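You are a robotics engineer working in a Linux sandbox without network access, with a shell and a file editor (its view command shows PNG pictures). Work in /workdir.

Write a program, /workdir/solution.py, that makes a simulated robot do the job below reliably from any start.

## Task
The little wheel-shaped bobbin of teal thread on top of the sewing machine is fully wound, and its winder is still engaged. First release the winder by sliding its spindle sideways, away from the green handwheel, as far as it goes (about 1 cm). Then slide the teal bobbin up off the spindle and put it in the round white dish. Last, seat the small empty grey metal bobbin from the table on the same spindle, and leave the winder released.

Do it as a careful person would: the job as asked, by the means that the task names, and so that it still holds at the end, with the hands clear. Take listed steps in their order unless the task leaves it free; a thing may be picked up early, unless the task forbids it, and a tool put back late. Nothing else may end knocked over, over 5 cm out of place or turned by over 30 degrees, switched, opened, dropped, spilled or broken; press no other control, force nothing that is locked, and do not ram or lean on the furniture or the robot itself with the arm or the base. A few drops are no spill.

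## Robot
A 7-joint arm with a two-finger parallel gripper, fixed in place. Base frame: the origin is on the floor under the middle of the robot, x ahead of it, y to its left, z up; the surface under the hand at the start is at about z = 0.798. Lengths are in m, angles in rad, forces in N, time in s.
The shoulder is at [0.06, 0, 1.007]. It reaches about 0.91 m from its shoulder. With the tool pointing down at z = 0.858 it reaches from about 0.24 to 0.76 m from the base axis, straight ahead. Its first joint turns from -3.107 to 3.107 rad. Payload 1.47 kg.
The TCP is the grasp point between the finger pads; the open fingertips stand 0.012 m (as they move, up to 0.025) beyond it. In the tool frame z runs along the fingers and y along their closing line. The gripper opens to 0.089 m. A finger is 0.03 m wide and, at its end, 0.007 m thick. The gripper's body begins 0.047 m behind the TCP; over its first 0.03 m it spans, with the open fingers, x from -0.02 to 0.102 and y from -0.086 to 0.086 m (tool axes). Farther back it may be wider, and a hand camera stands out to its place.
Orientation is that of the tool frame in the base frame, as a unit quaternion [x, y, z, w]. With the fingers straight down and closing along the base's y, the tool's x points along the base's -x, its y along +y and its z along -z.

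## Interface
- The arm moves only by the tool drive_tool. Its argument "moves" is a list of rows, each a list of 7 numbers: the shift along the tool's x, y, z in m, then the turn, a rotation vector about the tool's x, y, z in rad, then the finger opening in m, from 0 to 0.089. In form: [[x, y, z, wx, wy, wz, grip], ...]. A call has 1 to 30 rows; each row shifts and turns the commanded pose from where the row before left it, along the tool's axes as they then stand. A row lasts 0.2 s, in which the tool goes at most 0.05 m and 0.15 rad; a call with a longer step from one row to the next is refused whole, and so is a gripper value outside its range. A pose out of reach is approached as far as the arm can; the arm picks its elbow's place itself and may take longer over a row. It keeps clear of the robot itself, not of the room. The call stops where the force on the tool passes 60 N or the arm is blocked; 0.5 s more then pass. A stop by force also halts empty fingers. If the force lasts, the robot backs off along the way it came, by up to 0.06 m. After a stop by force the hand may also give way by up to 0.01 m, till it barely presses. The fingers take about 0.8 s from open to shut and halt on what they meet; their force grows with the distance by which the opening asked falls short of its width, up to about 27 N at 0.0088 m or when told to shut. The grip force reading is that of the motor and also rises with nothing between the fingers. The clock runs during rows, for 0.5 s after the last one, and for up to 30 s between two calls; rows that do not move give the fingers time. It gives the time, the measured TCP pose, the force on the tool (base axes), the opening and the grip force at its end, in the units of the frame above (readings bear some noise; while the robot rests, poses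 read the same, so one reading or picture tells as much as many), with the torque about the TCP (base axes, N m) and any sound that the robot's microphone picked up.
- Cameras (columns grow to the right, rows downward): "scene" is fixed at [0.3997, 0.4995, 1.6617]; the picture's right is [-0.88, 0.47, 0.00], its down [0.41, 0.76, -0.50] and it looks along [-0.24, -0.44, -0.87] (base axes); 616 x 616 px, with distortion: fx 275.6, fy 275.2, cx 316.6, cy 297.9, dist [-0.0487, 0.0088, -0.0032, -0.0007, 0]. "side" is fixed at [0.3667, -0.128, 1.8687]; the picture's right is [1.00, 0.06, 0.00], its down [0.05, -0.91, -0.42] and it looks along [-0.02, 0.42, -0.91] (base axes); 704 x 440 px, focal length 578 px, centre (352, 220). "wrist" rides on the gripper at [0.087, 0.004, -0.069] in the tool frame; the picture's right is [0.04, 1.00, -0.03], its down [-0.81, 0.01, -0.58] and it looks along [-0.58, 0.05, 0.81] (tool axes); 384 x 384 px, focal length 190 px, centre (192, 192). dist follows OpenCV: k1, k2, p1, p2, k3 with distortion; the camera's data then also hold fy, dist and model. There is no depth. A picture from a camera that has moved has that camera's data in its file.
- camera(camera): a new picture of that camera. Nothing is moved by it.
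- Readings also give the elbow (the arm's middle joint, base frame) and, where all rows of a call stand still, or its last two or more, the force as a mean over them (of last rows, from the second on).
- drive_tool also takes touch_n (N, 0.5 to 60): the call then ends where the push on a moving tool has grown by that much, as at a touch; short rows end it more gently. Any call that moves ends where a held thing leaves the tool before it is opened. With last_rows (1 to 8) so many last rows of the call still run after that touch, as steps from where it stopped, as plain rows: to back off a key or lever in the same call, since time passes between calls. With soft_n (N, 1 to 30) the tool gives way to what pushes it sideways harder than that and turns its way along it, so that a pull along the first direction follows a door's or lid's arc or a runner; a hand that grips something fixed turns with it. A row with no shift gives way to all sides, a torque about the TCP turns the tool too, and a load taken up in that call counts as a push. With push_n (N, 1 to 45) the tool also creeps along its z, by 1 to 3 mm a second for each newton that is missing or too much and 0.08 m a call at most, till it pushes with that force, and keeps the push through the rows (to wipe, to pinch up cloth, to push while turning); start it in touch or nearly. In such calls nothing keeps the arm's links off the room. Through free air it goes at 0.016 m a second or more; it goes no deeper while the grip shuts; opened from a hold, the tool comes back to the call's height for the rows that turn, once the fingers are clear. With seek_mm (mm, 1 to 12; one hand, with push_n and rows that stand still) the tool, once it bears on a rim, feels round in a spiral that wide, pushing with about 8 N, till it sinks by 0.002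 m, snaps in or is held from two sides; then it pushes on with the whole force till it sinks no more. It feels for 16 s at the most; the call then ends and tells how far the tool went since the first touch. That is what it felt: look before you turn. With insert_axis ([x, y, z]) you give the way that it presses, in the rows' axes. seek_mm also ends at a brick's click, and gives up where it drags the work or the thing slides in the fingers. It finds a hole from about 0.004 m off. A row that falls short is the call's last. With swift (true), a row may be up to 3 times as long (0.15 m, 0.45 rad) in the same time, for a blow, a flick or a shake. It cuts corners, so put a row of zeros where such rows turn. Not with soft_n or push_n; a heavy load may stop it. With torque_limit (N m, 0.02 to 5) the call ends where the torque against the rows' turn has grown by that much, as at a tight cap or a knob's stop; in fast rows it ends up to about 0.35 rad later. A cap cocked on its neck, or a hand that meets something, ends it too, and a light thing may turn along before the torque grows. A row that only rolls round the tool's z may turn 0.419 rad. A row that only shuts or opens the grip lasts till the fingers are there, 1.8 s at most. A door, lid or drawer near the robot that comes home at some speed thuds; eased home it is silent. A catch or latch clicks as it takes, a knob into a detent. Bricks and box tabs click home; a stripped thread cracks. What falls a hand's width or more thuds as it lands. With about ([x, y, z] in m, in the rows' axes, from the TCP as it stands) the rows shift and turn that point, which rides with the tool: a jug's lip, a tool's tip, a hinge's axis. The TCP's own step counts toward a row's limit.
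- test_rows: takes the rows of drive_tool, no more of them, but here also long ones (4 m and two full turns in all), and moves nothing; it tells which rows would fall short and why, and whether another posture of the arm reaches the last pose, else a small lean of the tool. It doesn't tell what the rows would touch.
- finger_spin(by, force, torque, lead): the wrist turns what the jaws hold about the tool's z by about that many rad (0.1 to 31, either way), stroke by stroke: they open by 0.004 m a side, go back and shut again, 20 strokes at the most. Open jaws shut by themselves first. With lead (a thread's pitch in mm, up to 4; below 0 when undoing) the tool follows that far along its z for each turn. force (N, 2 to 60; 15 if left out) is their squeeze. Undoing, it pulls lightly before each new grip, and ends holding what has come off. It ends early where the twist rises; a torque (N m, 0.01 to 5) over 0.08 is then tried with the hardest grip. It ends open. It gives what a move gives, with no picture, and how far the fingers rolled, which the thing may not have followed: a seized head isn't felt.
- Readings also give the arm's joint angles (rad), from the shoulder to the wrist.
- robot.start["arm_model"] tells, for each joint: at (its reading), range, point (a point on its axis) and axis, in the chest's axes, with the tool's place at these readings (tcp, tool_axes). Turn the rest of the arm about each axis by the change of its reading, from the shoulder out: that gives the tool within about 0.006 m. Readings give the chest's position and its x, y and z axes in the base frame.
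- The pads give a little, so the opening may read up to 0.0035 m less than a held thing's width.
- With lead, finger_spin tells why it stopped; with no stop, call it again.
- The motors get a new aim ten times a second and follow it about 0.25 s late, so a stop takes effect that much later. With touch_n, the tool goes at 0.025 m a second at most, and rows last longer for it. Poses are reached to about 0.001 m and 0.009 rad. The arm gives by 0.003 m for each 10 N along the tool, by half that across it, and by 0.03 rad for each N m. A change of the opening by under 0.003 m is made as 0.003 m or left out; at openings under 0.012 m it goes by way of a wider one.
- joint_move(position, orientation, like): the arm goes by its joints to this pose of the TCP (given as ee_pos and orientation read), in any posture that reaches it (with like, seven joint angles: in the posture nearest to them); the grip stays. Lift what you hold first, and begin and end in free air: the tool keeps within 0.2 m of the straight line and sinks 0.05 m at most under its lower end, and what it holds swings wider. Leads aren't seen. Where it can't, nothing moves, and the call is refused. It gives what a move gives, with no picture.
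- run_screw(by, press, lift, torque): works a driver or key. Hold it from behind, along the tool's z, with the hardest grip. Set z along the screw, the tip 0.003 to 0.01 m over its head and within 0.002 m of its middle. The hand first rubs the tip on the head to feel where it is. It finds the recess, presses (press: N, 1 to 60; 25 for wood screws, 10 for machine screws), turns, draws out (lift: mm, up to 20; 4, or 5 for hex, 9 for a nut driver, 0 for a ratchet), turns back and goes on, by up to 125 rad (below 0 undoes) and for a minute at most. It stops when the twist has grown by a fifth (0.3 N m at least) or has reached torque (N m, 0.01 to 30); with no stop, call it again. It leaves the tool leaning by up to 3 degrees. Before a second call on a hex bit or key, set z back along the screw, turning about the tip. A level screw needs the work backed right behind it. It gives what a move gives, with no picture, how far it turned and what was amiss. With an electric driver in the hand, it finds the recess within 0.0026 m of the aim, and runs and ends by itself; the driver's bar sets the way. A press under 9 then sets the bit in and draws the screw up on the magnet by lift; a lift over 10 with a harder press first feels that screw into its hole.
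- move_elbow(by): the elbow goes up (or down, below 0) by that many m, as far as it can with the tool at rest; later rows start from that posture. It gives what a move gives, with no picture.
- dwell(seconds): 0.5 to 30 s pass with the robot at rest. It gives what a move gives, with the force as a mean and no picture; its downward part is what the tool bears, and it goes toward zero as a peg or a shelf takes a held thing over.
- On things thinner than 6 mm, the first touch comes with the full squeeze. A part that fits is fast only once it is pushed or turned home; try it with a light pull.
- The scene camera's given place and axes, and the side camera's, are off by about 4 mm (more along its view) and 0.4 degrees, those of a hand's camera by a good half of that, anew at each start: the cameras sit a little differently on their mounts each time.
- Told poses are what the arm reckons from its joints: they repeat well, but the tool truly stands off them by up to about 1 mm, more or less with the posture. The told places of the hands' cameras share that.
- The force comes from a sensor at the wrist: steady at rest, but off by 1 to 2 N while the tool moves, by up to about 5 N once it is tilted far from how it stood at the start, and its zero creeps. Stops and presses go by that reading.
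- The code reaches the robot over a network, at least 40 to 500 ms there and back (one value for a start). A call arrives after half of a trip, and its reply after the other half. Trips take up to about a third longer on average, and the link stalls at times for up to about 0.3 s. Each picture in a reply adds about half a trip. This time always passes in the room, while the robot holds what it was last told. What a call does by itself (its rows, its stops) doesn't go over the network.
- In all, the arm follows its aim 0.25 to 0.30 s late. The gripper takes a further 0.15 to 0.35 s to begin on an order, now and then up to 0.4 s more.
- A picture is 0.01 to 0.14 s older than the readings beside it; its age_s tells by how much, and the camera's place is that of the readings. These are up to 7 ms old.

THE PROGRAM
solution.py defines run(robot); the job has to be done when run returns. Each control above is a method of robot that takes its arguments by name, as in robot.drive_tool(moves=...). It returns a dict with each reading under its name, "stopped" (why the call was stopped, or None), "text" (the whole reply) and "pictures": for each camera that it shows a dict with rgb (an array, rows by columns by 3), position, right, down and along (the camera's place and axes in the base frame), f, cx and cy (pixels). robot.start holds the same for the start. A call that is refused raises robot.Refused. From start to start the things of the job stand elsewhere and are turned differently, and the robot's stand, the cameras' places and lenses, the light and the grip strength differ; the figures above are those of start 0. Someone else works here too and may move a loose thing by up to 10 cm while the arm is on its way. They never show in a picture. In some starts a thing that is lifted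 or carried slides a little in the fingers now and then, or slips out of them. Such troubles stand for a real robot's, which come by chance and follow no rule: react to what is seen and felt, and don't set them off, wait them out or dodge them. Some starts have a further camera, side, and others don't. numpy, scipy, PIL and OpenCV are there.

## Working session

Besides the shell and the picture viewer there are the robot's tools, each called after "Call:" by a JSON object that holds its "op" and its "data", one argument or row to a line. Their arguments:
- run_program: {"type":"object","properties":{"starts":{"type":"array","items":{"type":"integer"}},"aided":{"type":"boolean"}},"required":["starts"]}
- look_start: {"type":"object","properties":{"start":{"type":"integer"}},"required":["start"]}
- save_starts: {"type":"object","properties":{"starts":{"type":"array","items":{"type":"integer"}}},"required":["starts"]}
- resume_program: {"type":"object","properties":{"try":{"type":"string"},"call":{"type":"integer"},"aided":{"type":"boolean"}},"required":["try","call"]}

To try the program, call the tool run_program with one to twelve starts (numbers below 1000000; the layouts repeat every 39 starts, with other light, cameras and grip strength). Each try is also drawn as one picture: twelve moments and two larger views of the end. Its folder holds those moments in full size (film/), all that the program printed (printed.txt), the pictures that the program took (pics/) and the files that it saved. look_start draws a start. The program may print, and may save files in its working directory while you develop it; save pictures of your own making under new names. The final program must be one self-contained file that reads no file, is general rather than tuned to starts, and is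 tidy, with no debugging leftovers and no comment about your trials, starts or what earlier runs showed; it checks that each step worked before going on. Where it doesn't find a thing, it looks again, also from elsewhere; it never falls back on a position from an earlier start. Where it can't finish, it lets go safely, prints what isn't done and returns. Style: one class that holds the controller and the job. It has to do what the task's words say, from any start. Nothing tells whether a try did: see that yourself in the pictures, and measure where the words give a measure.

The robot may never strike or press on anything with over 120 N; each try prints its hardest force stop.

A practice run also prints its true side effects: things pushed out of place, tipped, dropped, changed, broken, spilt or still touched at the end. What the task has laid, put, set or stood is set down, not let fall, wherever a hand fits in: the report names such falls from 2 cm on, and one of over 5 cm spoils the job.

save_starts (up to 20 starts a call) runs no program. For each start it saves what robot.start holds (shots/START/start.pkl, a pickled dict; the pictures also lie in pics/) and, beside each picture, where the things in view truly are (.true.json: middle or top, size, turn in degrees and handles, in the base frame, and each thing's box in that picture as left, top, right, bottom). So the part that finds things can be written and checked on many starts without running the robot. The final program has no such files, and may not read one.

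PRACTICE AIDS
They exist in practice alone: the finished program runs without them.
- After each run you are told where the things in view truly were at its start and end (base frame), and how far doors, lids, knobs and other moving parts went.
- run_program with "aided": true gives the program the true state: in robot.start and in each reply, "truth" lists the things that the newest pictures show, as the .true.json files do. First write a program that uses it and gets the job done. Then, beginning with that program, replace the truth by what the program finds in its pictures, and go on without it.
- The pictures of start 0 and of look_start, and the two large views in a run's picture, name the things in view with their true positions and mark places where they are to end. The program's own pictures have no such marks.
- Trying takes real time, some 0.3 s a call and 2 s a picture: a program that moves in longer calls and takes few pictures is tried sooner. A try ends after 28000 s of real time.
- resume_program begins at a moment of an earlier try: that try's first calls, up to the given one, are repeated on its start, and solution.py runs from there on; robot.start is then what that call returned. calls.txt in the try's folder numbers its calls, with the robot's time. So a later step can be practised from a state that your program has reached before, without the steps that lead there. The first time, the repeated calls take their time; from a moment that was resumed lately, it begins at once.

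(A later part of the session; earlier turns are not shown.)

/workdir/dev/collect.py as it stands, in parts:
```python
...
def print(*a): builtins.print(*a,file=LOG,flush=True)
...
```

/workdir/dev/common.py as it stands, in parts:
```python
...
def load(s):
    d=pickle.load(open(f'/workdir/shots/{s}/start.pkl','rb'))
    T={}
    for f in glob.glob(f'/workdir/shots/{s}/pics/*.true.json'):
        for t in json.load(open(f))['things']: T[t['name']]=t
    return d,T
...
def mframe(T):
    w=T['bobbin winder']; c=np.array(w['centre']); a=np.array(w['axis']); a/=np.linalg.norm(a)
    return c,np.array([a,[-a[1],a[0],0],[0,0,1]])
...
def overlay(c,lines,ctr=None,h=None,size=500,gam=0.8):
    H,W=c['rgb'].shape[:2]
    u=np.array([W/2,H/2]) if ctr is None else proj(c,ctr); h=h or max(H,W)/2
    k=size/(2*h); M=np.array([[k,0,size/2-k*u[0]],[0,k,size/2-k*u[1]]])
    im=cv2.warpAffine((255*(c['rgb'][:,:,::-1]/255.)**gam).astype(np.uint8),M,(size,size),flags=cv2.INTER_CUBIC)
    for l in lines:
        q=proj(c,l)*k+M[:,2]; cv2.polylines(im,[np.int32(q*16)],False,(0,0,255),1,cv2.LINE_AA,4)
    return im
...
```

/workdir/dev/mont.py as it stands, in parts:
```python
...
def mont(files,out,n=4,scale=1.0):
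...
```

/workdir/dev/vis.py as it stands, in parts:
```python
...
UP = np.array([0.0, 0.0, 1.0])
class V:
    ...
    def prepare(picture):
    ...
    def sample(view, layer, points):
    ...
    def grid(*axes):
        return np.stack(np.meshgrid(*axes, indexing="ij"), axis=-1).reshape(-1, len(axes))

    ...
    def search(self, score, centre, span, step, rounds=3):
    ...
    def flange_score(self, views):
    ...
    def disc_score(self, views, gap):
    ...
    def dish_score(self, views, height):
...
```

View /workdir/dev/a.png

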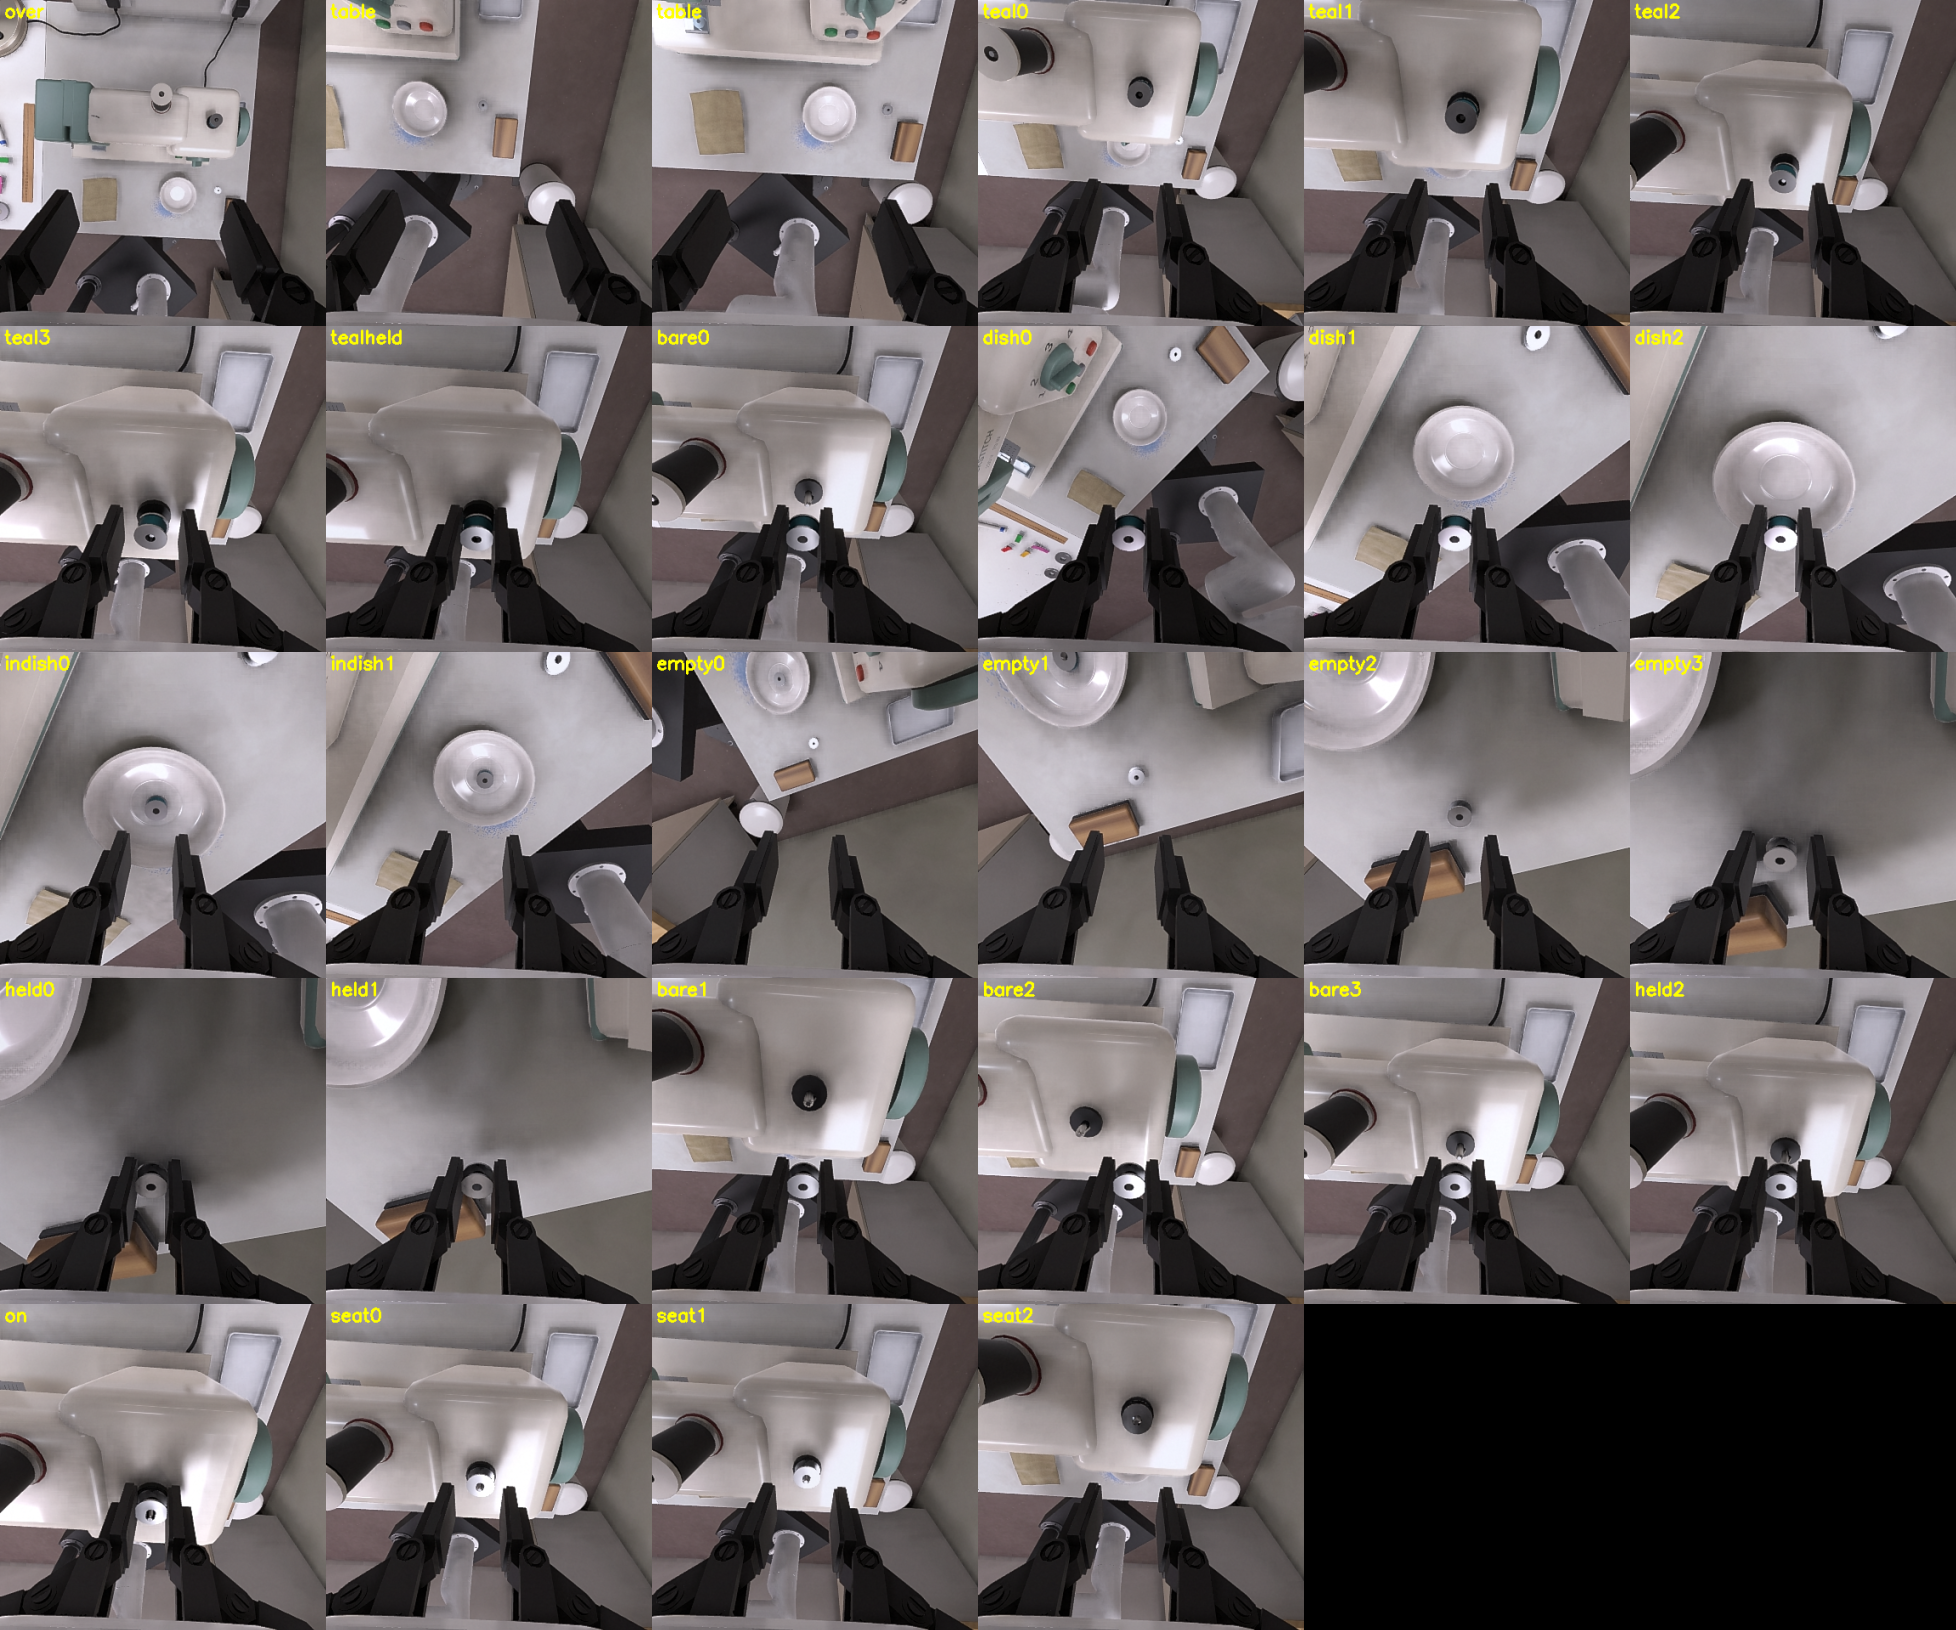

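```bash
cd /workdir/dev; cat >> common.py <<'E'
def logs():
    for f in sorted(glob.glob('/workdir/runs/00[67]_start*/log.pkl'),key=lambda f:int(f.split('start')[1].split('/')[0])):
        L=pickle.load(open(f,'rb')); D={}
        for e in L: D.setdefault(e['tag'],[]).append(e)
        yield int(f.split('start')[1].split('/')[0]),D
E
cat > t2.py <<'E'
from common import *; from vis import *; import time
np.set_printoptions(precision=1,suppress=True,linewidth=200)
v=V(); rng=np.random.default_rng(0)
for s,D in logs():
    T=D['teal0'][0]['T']; c,R=mframe(T); top=np.array(T['bobbin']['centre'])+0.00585*UP
    W=[v.prepare(D[k][0]['pic']) for k in ('teal0','teal1','teal2')]; t=time.time()
    g=np.r_[top[:2]+rng.uniform(-.01,.01,2),1.073+0.019]
    p,q=v.search(v.flange_score(W[:1]),g,[.03,.03,.024],[.0015,.0015,.004]); o=[1000*R@(p-top),'%.2f'%q]
    p,q=v.search(v.flange_score(W[:2]),p,[.006,.006,.024],[.001,.001,.002]); o+=[1000*R@(p-top),'%.2f'%q]
    p,q=v.search(v.flange_score(W),p,[.006,.006,.012],[.001,.001,.001]); o+=[1000*R@(p-top),'%.2f'%q]
    T=D['bare1'][0]['T']; sp=np.array(T['bobbin winder spindle']['top'])
    W=[v.prepare(D[k][0]['pic']) for k in ('bare1','bare2','bare3')]
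    p,q=v.search(v.disc_score(W,0.001),sp+rng.uniform(-.003,.003,3),[.008,.008,.008],[.001,.001,.001]); o+=['|',1000*R@(p-sp),'%.2f'%q]
    print(s,*o,round(time.time()-t,1))
E
python3 t2.py
```

```text
1 [-3.1  2.7  7.5] 1.75 [-3.   2.   4.4] 1.75 [-3.2  2.   4.8] 1.47 | [-2.5 -0.1  0.4] 0.73 0.5
2 [-1.1  2.6  8. ] 1.67 [-1.3  0.  -5.3] 1.70 [-1.3  0.1 -4.7] 1.62 | [-1.1 -0.6 -4.8] 0.68 0.3
3 [-1.1  0.6  1.6] 1.92 [-1.4  0.1 -2.4] 1.90 [-2.2  0.6 -0.2] 1.69 | [-1.5 -0.  -1.3] 0.73 0.3
4 [-4.1  1.1 -1.2] 1.91 [-4.1  1.5  0.4] 1.89 [-4.1  1.  -1.8] 1.63 | [-3.8  0.8 -1.6] 0.73 0.3
5 [-1.   0.9  2.4] 1.78 [-0.9  0.7  1.3] 1.68 [-1.   1.5  4.7] 1.52 | [-0.6 -0.9  1.4] 0.73 0.3
6 [0.  4.3 4.3] 1.86 [-0.1  4.2  4. ] 1.83 [-0.3  3.4  1.4] 1.43 | [ 0.6  2.9 -0.7] 0.68 0.3
7 [ 0.  -1.   4.4] 1.62 [-0.1 -1.7  1.7] 1.64 [-0.4 -2.4 -1. ] 1.24 | [-0.4 -4.1 -5.3] 0.70 0.3Traceback (most recent call last):
  File "/workdir/dev/t2.py", line 11, in <module>
    T=D['bare1'][0]['T']; sp=np.array(T['bobbin winder spindle']['top'])
      ~^^^^^^^^^
KeyError: 'bare1'
```

```bash
cd /workdir/dev; sed -i "s/    T=D\['bare1'\]/    if 'bare1' not in D: print(s,*o); continue\n    T=D['bare1']/" t2.py; python3 t2.py
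```

```text
1 [-3.1  2.7  7.5] 1.75 [-3.   2.   4.4] 1.75 [-3.2  2.   4.8] 1.47 | [-2.5 -0.1  0.4] 0.73 0.6
2 [-1.1  2.6  8. ] 1.67 [-1.3  0.  -5.3] 1.70 [-1.3  0.1 -4.7] 1.62 | [-1.1 -0.6 -4.8] 0.68 0.3
3 [-1.1  0.6  1.6] 1.92 [-1.4  0.1 -2.4] 1.90 [-2.2  0.6 -0.2] 1.69 | [-1.5 -0.  -1.3] 0.73 0.3
4 [-4.1  1.1 -1.2] 1.91 [-4.1  1.5  0.4] 1.89 [-4.1  1.  -1.8] 1.63 | [-3.8  0.8 -1.6] 0.73 0.3
5 [-1.   0.9  2.4] 1.78 [-0.9  0.7  1.3] 1.68 [-1.   1.5  4.7] 1.52 | [-0.6 -0.9  1.4] 0.73 0.3
6 [0.  4.3 4.3] 1.86 [-0.1  4.2  4. ] 1.83 [-0.3  3.4  1.4] 1.43 | [ 0.6  2.9 -0.7] 0.68 0.3
7 [ 0.  -1.   4.4] 1.62 [-0.1 -1.7  1.7] 1.64 [-0.4 -2.4 -1. ] 1.24 | [-0.4 -4.1 -5.3] 0.70 0.3
8 [0.1 1.6 4.6] 1.92 [0.2 1.6 2.8] 1.87 [-0.2  1.4  1.9] 1.63
9 [-2.1  5.3  7.4] 1.78 [-1.8  3.9  1.8] 1.69 [-1.6  4.3  3.5] 1.35 | [-1.3  4.   0.7] 0.63 0.3
10 [ 1.5 -0.9 -6.7] 1.84 [ 1.4 -0.8 -6.5] 1.68 [ 1.2 -0.5 -3.9] 1.33 | [ 1.4 -1.5 -6.7] 0.59 0.3
11 [-0.2  3.6 14. ] 1.81 [-0.3  1.4  2.5] 1.79 [-0.1  1.4  2.4] 1.64 | [0.  1.1 3. ] 0.74 0.3
12 [-1.8  1.3  1.6] 1.49 [-1.7  0.3 -3.1] 1.49 [-1.7  0.5 -2.5] 1.19 | [-1.5 -0.9 -1.7] 0.67 0.3
13 [  0.2  -7.7 -10.4] 1.75 [ 0.1 -4.8 -0.2] 1.42 [ 0.3 -6.1 -4.5] 1.18 | [ 0.6 -7.3 -7.4] 0.66 0.3
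22 [ 1.5 -0.3  2.3] 1.88 [ 1.4 -0.8  2.7] 1.85 [ 1.3 -0.8  3.5] 1.57 | [ 2.3 -1.   1.4] 0.71 0.3
```

```bash
cd /workdir/dev; cat > t3.py <<'E'
from common import *; from vis import *; from mont import mont
v=V(); ims=[]
for s,D in logs():
    if s not in (3,4,13,10): continue
    T=D['bare1'][0]['T']; sp=np.array(T['bobbin winder spindle']['top'])
    W=[v.prepare(D[k][0]['pic']) for k in ('bare1','bare2','bare3')]
    p,q=v.search(v.disc_score(W,0.001),sp,[.012,.012,.012],[.001,.001,.001])
    e=D['teal2'][0]; pic=dict(e['pic']); pic['position']=pic['position']-(p-sp); o=e['opening']/2; w=0.0125; t=0.007
    L=[e['tip']+np.array([[-w,k*o,-.02],[-w,k*o,0],[w,k*o,0],[w,k*(o+t),0],[w,k*(o+t),-.02]])@e['axes'].T for k in(1,-1)]
    ims.append(overlay(pic,L,e['tip'],75,800,0.55)); print(s,e['opening'])
mont(ims,'a.png',2)
E
python3 t3.py
```

```text
3 0.0365
4 0.0357
10 0.0357
13 0.0355
```

View /workdir/dev/a.png

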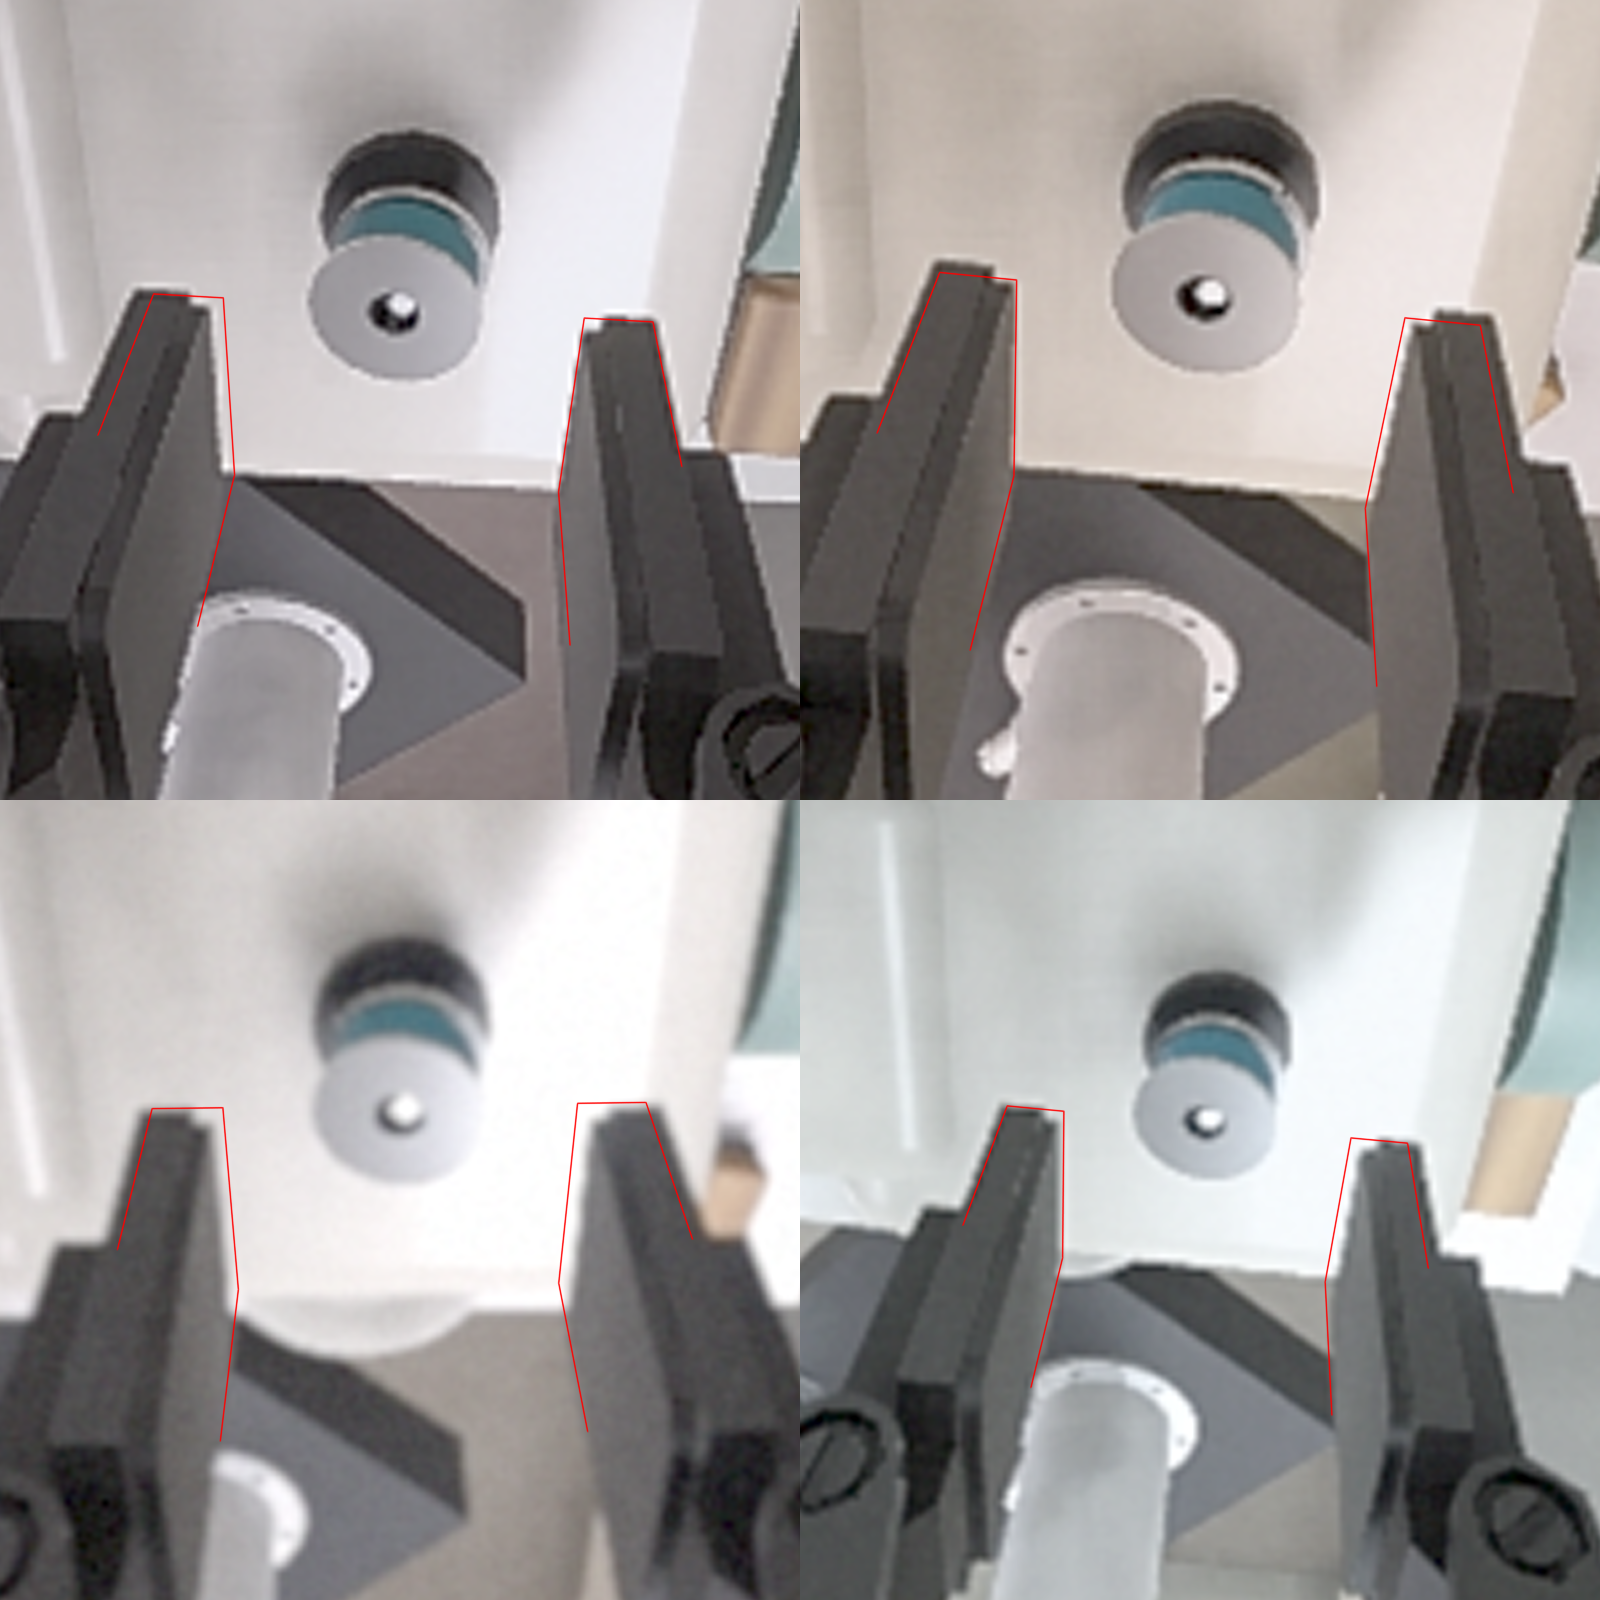

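```bash
cd /workdir/dev; cat > t3.py <<'E'
from common import *; from vis import *; from mont import mont
np.set_printoptions(precision=1,suppress=True,linewidth=200)
v=V(); ims=[]
def finger_score(views,opening,gap,m):
    w,yi,yo,zs,ys=m
    edges=(((-0.008,yi,0),(0.01,yi,0),(0,-1,0)),
           ((w,0.0035,0),(w,0.007,0),(0.7,0,0.7)),
           ((w,yo,-0.002),(w,yo,-0.015),(0,1,0)),
           ((w,0.009,zs),(w,0.0115,zs),(0.7,0,0.7)),
           ((w,ys,-0.02),(w,ys,-0.035),(0,1,0)))
    P=np.concatenate([np.linspace(a,b,6) for a,b,n in edges])+[0,opening/2,0]; N=np.repeat([n for a,b,n in edges],6,axis=0)
    P=np.r_[P,P*[1,-1,1]]; N=np.r_[N,N*[1,-1,1]]
    def score(sh):
        tot=0
        for view in views:
            out,inn=(v.sample(view,'shade',view['tip']+(sh[:,None]+P+k*gap*N)@view['axes'].T) for k in (1,-1))
            tot=tot+(out-inn).mean(axis=1)
        return tot/len(views)
    return score
DATA=[]
for s,D in logs():
    if 'bare1' not in D: continue
    T=D['bare1'][0]['T']; sp=np.array(T['bobbin winder spindle']['top'])
    W=[v.prepare(D[k][0]['pic']) for k in ('bare1','bare2','bare3')]
    p,q=v.search(v.disc_score(W,0.001),sp,[.012,.012,.012],[.001,.001,.001])
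    p,q=v.search(v.disc_score(W,0.0005),p,[.002,.002,.002],[.0003]*3)
    W=[dict(v.prepare(D[k][0]['pic']),tip=D[k][0]['tip'],axes=D[k][0]['axes']) for k in ('teal0','teal1','teal2')]
    DATA.append((s,W,W[0]['axes'].T@(p-sp)))
def ev(m,pr=False):
    E=[];Q=[]
    for s,W,ref in DATA:
        if pr: p,q=v.search(finger_score(W,0.036,0.001,m),np.zeros(3),[.014,.01,.014],[.001]*3,1)
        else: p=ref
        p,q=v.search(finger_score(W,0.036,0.0006,m),p,[.003,.002,.003],[.0005]*3); E.append(1000*(p-ref)); Q.append(q)
        if pr: print(s,1000*ref,1000*p,E[-1],round(q,2))
    return np.mean(Q),np.mean(E,0),np.std(E,0)
m=np.array([0.0125,0.0012,0.008,-0.017,0.012]); print(ev(m,True))
for i in (1,2,3,4):
    r=[(ev(m+d*np.eye(5)[i]),d) for d in (-.0009,-.0006,-.0003,0,.0003,.0006,.0009)]; b=max(r,key=lambda x:x[0][0]); m[i]+=b[1]; print(i,b)
print(m*1000,ev(m,True))
E
python3 t3.py
```

```text
1 [-0.2 -2.5 -0.3] [ 0.7 -2.4 -1.4] [ 0.9  0.1 -1.1] 0.69
2 [-1.  -1.1  4.9] [-1.2 -1.5  4.4] [-0.2 -0.4 -0.5] 0.8
3 [-0.1 -1.6  1.5] [ 0.5 -1.9  0.2] [ 0.6 -0.4 -1.4] 0.72
4 [ 0.6 -3.8  2. ] [ 0.6 -3.4  2.9] [-0.   0.4  1. ] 0.72
5 [-1.  -0.7 -1.2] [ 0.  -0.1 -1.7] [ 1.   0.6 -0.5] 0.68
6 [2.9 0.6 0.6] [2.8 0.8 0.9] [-0.1  0.2  0.3] 0.6
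7 [-4.3 -0.4  5.7] [-3.1 -0.4  3.1] [ 1.2 -0.  -2.6] 0.6
9 [ 3.8 -1.4 -0.4] [ 3.7 -1.9 -1.7] [-0.1 -0.5 -1.2] 0.59
10 [-1.8  1.4  7.2] [-1.9  1.3  5.2] [-0.1 -0.1 -2. ] 0.65
11 [ 1.  -0.  -2.6] [ 2.4  1.4 -3.9] [ 1.4  1.4 -1.2] 0.69
12 [-1.  -1.5  1.7] [-0.8 -0.3  2.3] [0.1 1.2 0.5] 0.66
13 [-7.5  0.6  7.6] [-7.4  0.8  7.2] [ 0.1  0.3 -0.4] 0.62
22 [-0.8  2.2 -1.6] [ 0.3  1.8 -2.4] [ 1.1 -0.4 -0.8] 1.06
(np.float32(0.69841826), array([ 0.5,  0.2, -0.8]), array([0.6, 0.6, 1. ]))
1 ((np.float32(0.70736164), array([ 0.6,  0.2, -0.9]), array([0.6, 0.6, 1. ])), -0.0003)
2 ((np.float32(0.70736164), array([ 0.6,  0.2, -0.9]), array([0.6, 0.6, 1. ])), 0)
3 ((np.float32(0.7202126), array([ 0.5,  0.2, -0.6]), array([0.5, 0.6, 0.9])), -0.0006)
4 ((np.float32(0.7202126), array([ 0.5,  0.2, -0.6]), array([0.5, 0.6, 0.9])), 0)
1 [-0.2 -2.5 -0.3] [ 0.6 -2.4 -1.1] [ 0.8  0.1 -0.8] 0.69
2 [-1.  -1.1  4.9] [-1.1 -1.4  4.7] [-0.1 -0.4 -0.2] 0.88
3 [-0.1 -1.6  1.5] [ 0.7 -1.9  0.3] [ 0.8 -0.4 -1.2] 0.74
4 [ 0.6 -3.8  2. ] [ 0.5 -3.4  3.3] [-0.1  0.4  1.3] 0.8
5 [-1.  -0.7 -1.2] [-0.1 -0.1 -1.4] [ 1.   0.6 -0.2] 0.64
6 [2.9 0.6 0.6] [ 2.9  0.9 -0.7] [-0.   0.2 -1.3] 0.61
7 [-4.3 -0.4  5.7] [-3.3 -0.3  3.7] [ 1.   0.1 -1.9] 0.61
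9 [ 3.8 -1.4 -0.4] [ 3.7 -1.9 -1.4] [-0.1 -0.5 -0.9] 0.61
10 [-1.8  1.4  7.2] [-1.8  1.3  5.3] [ 0.1 -0.1 -2. ] 0.68
11 [ 1.  -0.  -2.6] [ 2.3  1.4 -3.3] [ 1.3  1.5 -0.7] 0.72
12 [-1.  -1.5  1.7] [-0.8 -0.3  2.6] [0.1 1.2 0.9] 0.67
13 [-7.5  0.6  7.6] [-7.4  0.8  7.3] [ 0.1  0.3 -0.3] 0.65
22 [-0.8  2.2 -1.6] [ 0.3  1.8 -2.2] [ 1.1 -0.4 -0.6] 1.06
[ 12.5   0.9   8.  -17.6  12. ] (np.float32(0.72015953), array([ 0.5,  0.2, -0.6]), array([0.5, 0.6, 0.9]))
```

```bash
cd /workdir/dev; cat >> vis.py <<'E'

    def finger_score(self, views, opening, gap):
        edges = (((-0.008, 0.001, 0.0), (0.01, 0.001, 0.0), (0, -1, 0)),
                 ((0.0128, 0.0035, 0.0), (0.0128, 0.007, 0.0), (0.7, 0, 0.7)),
                 ((0.0128, 0.008, -0.002), (0.0128, 0.008, -0.015), (0, 1, 0)),
                 ((0.0128, 0.009, -0.0176), (0.0128, 0.0115, -0.0176), (0.7, 0, 0.7)),
                 ((0.0128, 0.012, -0.02), (0.0128, 0.012, -0.035), (0, 1, 0)))
        outline = np.concatenate([np.linspace(first, last, 6) for first, last, _ in edges]) + [0, opening / 2, 0]
        outward = np.repeat([way for _, _, way in edges], 6, axis=0) * gap
        sides = [np.r_[points, points * [1, -1, 1]] for points in (outline + outward, outline - outward)]
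        def score(shifts):
            total = 0
            for view in views:
                outside, inside = (self.sample(view, "shade", view["tip"] + (shifts[:, None] + side) @ view["axes"].T) for side in sides)
                total = total + (outside - inside).mean(axis=1)
            return total / len(views)
        return score

def calib(v,D):
    mk=lambda e,sh=np.zeros(3): dict(v.prepare(e['pic']),tip=e['tip'],axes=e['axes'],position=e['pic']['position']-e['axes']@sh)
    W=[mk(D[k][0]) for k in ('teal0','teal1','teal2')]
    p,q=v.search(v.finger_score(W,0.036,0.001),np.zeros(3),[.014,.01,.014],[.001]*3,1)
    p,q=v.search(v.finger_score(W,0.036,0.0006),p,[.003,.002,.003],[.0005]*3)
    return lambda e: mk(e,p)
E
cat > t4.py <<'E'
from common import *; from vis import *; import time
np.set_printoptions(precision=1,suppress=True,linewidth=200)
v=V(); rng=np.random.default_rng(0)
for s,D in logs():
    mk=calib(v,D); T=D['table'][1]['T']; c,R=mframe(T); table=c[2]-0.275
    W=[mk(e) for e in D['table']]; t=time.time()
    ctr=c+np.array([0.02,-0.22,0])@R
    top=np.array(T['empty bobbin']['centre'])+0.00585*UP
    G=c+v.grid(np.arange(-.3,.3,.002),np.arange(-.42,-.09,.002),[-0.275+0.0117])@R
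    sc=v.flange_score(W); val=np.concatenate([sc(G[i:i+5000]) for i in range(0,len(G),5000)])
    near=np.linalg.norm(G-top,axis=1)<0.012; k=np.argmax(np.where(near,-9,val))
    o=['true %.2f other %.2f'%(val[near].max(),val[k]),1000*R[:2]@(G[k]-c)]
    d=T['sorting dish']; dc=np.array(d['top'])
    sc=v.dish_score(W,table+0.036); G=v.grid(np.arange(-.3,.3,.004),np.arange(-.42,-.09,.004),np.arange(.05,.068,.003)); G[:,:2]=c[:2]+G[:,:2]@R[:2,:2]
    val=np.concatenate([sc(G[i:i+5000]) for i in range(0,len(G),5000)]); near=np.linalg.norm(G[:,:2]-dc[:2],axis=1)<0.02; k=np.argmax(val)
    o+=['| dish true %.2f other %.2f'%(val[near].max(),val[~near].max()),1000*(G[k]-np.r_[dc[:2],0])]
    print(s,*o,round(time.time()-t,1))
    o=[]
    for ks in (('empty1',),('empty2',),('empty1','empty2'),('empty3',)):
        es=[D[k][-1] for k in ks]; top=np.array(es[-1]['T']['empty bobbin']['centre'])+0.00585*UP
        p,q=v.search(v.flange_score([mk(e) for e in es]),top+rng.uniform(-.002,.002,3),[.02,.02,.006],[.001,.001,.002]); o+=[1000*es[0]['axes'].T@(p-top),'%.2f'%q]
    print('    ',*o)
E
python3 t4.py
```

```text
1 true 0.97 other 0.36 [  92. -224.] | dish true 0.54 other 0.42 [ 2.3  3.4 62. ] 1.5
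     [ 2.4 -0.9 -5. ] 1.70 [ 0.7 -0.5 -1.7] 1.76 [ 1.3 -0.8 -2.6] 1.72 [ 0.9 -0.8 -1.3] 1.75
2 true 0.49 other 0.29 [  78. -344.] | dish true 0.51 other 0.40 [ 3.2  1.7 59. ] 1.5
     [-2.  -0.2  7.2] 1.41 [ 1.7 -0.1 -1.8] 1.72 [ 2.4 -0.2 -3.1] 1.56 [-0.1  0.2 -0.4] 1.58
3 true 0.86 other 0.38 [ 176. -342.] | dish true 0.69 other 0.33 [-0.3 -1.8 56. ] 1.5
     [-0.8  0.5  4. ] 1.44 [ 2.   0.4 -2.6] 1.67 [ 1.1  0.5 -1.2] 1.54 [ 1.4  0.3 -1.5] 1.75
4 true 1.14 other 0.34 [ 174. -342.] | dish true 0.58 other 0.44 [ 2.5  3.1 59. ] 1.4
     [ 0.8 -1.1  1.1] 1.44 [ 1.6 -1.2 -1.5] 1.54 [ 1.9 -1.1 -2. ] 1.49 [-1.9 -1.   1.1] 1.95
5 true 0.82 other 0.31 [  98. -342.] | dish true 0.58 other 0.36 [ 3.  -2.2 56. ] 1.5
     [ 4.8 -0.4 -9.8] 1.51 [ 2.8 -1.  -3.6] 1.82 [ 0.8 -0.6 -0.9] 1.65 [-0.7 -1.1  0.7] 1.58
6 true 0.49 other 0.36 [  74. -344.] | dish true 0.50 other 0.41 [-0.6  5.1 56. ] 1.5
     [ 1.2  0.3 -2.4] 1.37 [-1.5  0.1  3.1] 1.45 [ 0.5  0.3 -0.6] 1.40 [ 1.2  0.5 -0.4] 1.77
7 true 0.95 other 0.33 [  80. -344.] | dish true 0.64 other 0.40 [-1.9 -0.6 59. ] 1.4
     [-1.4  2.   2.9] 1.38 [ 0.9  1.3 -2. ] 1.58 [ 0.1  1.7 -0.8] 1.46 [-3.5  1.5  1.7] 1.95
8 true 1.16 other 0.37 [  94. -228.] | dish true 0.59 other 0.42 [ 1.   1.7 62. ] 1.5
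     [-0.   0.  -1.5] 1.54 [ 0.9  0.2 -2.9] 1.72 [ 0.   0.1 -1.8] 1.62 [-5.6 -6.9  6. ] 1.41
9 true 0.62 other 0.24 [  16. -344.] | dish true 0.56 other 0.38 [ 2.3  2.  59. ] 1.5
     [-1.4 -1.2  5.3] 1.55 [ 4.  -0.4 -5.1] 1.79 [ 1.3 -0.8 -1.1] 1.63 [ 2.6 -0.6 -2.4] 1.68
10 true 0.45 other 0.27 [ -50. -344.] | dish true 0.60 other 0.39 [ 4.2  0.5 53. ] 1.5
     [ 3.2  0.5 -5.3] 0.79 [ 3.4  0.1 -4.1] 1.58 [ 1.8  0.4 -1.5] 1.17 [ 1.  -0.  -0.7] 1.54
11 true 1.31 other 0.37 [ 144. -182.] | dish true 0.59 other 0.34 [-1.3 -1.7 62. ] 1.5
     [-3.2 -1.2  5.7] 1.36 [ 1.9 -0.7 -4.3] 1.73 [-1.1 -0.6  0.4] 1.53 [-2.4 -0.2  0.6] 1.53
12 true 0.80 other 0.32 [ 132. -202.] | dish true 0.60 other 0.40 [ 0.3  2.1 53. ] 1.5
     [ 2.3 -1.4 -6.7] 1.45 [-1.  -1.2  0.6] 1.45 [ 0.1 -1.3 -1.1] 1.43 [-0.2 -1.4 -1. ] 1.64
13 true 0.95 other 0.30 [  78. -344.] | dish true 0.55 other 0.40 [ 0.4  4.7 62. ] 1.5
     [ 1.4 -0.9 -1.9] 1.42 [ 1.8 -0.3 -2.2] 1.51 [ 1.  -0.5 -1. ] 1.45 [-1.  -0.4  0.7] 1.95
22 true 1.19 other 0.38 [ 124. -228.] | dish true 0.54 other 0.35 [ 2.5  1.3 56. ] 1.6
     [ 2.6  1.3 -3.9] 1.37 [ 1.8  0.2 -1.4] 1.33 [-0.4  0.6  1.3] 1.29 [ 3.8  0.6 -2.9] 1.43
```

```bash
cd /workdir/dev; cat > t5.py <<'E'
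from common import *; from vis import *; import time; from mont import mont
np.set_printoptions(precision=1,suppress=True,linewidth=200)
v=V(); rng=np.random.default_rng(0); ims=[]
for s,D in logs():
    if 'bare1' not in D: continue
    mk=calib(v,D); o=[]
    for k in ('held0','held1','bare1','bare3','seat1','seat2'):
        e=D[k][0]; W=mk(e); t=e['T']['empty bobbin']; top=np.array(t['centre'])+0.00585*UP
        p,q=v.search(v.flange_score([W]),top+rng.uniform(-.002,.002,3),[.012,.012,.012],[.001]*3); o+=[1000*e['axes'].T@(p-top),'%.2f'%q]
        if k=='bare3': x=(1000*e['axes'].T@(top-e['tip']),t['tilt'])
        ims.append(overlay(W,[],top,32,160,0.7))
    print(s,*o,*x)
mont(ims,'a.png',12)
E
python3 t5.py
```

```text
1 [ 1.4 -0.7 -1.4] 1.61 [ 0.7 -1.1 -1.4] 1.56 [-3.6 -0.7  2.4] 1.65 [ 2.3 -0.4 -2.7] 1.68 [-0.6  0.3 -0.9] 1.40 [ 6.8 -8.  11.8] 0.86 [ -0.7  -0.3 -10.4] 0
2 [-0.2  0.5 -0.2] 1.50 [ 4.2  0.3 -5. ] 1.35 [-0.4  0.1 -0.2] 1.69 [ 4.2  0.8 -4.8] 1.53 [-0.8 -0.2  0.4] 1.30 [ 0.3  0.1 -0.8] 1.65 [  0.   0. -10.] 0
3 [-3.   0.6  3.4] 1.52 [0.  1.1 0.4] 1.64 [-3.3 -0.4  3. ] 1.74 [-3.8 -0.4  3.6] 1.74 [-2.4  0.8  3.1] 1.47 [ 14.5  -1.9 -10.5] 0.87 [  0.1   0.2 -11. ] 1
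4 [-2.9 -0.2  2. ] 1.91 [-2.6 -1.1  1.3] 1.89 [-3.5 -1.   1.5] 1.67 [-2.9 -1.4  0.8] 1.74 [ 0.2 -1.3 -2.5] 1.49 [13.9 -5.2 -7. ] 0.86 [ 0.7  0.4 -9.9] 0
5 [-2.1 -1.4  1.8] 1.62 [-1.6 -0.9  1.3] 1.70 [-5.2 -0.7  3.8] 1.66 [-1.8 -1.5  0.3] 1.79 [-4.4 -0.1  4.6] 1.25 [13.2  5.4 -7.3] 0.91 [  0.7   0.5 -10.5] 1
6 [ 1.6  0.  -0.2] 1.58 [-2.2 -0.3  1.7] 1.43 [-2.3  0.5  3.1] 1.71 [-0.8 -0.2  1.4] 1.75 [ 0.4  0.7 -0.2] 1.45 [-0.4  0.4  4.5] 1.75 [ -1.4  -0.9 -11.8] 0
7 [-3.5  0.7  2. ] 1.93 [-1.8  0.4  0.6] 1.88 [-3.  -0.7  1.8] 1.74 [-2.5 -0.4  2.3] 1.79 [ 5.5  1.  -8.9] 1.28 [ 9.2 -6.4  4.7] 0.88 [ -0.5  -0.4 -11. ] 0
9 [-4.4 -0.9  4. ] 1.48 [-3.9 -1.3  3.5] 1.38 [-2.3 -0.4  1.4] 1.52 [-2.4  0.2  1.7] 1.54 [-0.2  0.3 -0.7] 1.35 [ 7.7 -6.9 11.6] 0.82 [  0.5  -0.3 -15. ] 0
10 [-2.8 -0.4  3.5] 1.56 [-4.  -0.5  4.5] 1.61 [-2.4  0.4  2.8] 1.90 [-1.3  0.1  2.2] 1.88 [ 7.   0.3 -9.1] 1.33 [10.1 -1.9 14.1] 0.91 [ -0.6   0.1 -11.1] 0
11 [-3.8  0.1  2. ] 1.57 [-1.1  0.2 -0.1] 1.49 [-2.9 -1.5  1.8] 1.58 [ 1.1 -1.  -1.7] 1.52 [ 0.8 -1.3 -2.4] 1.27 [11.  -0.7  8. ] 0.80 [ -0.9   1.1 -17.6] 1
12 [-2.3 -1.7  1.4] 1.54 [ 0.3 -1.7 -0.9] 1.51 [ 0.4 -1.7 -2. ] 1.83 [ 0.4 -1.1 -1.2] 1.83 [-0.  -1.1 -1.3] 1.48 [13.3  3.8 -5.9] 0.90 [ -0.9   0.5 -10.9] 0
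13 [-2.  -0.1  1.6] 1.96 [-2.7 -0.2  1. ] 1.91 [-2.9 -0.3  1.6] 1.72 [-2.2 -0.7  1.2] 1.73 [ 1.4  0.4 -2.5] 1.39 [12.7 -1.9  7.9] 0.73 [  0.    0.5 -17. ] 1
22 [10.5  0.7  6.4] 0.87 [12.8  0.6  4.1] 0.95 [8.2 1.8 8.5] 0.82 [ 2.2 11.4 -8.4] 0.74 [ 1.1  0.7 -1.4] 1.70 [9.5 0.7 7.5] 0.59 [ 2.5 -0.3 -8.7] 0
```

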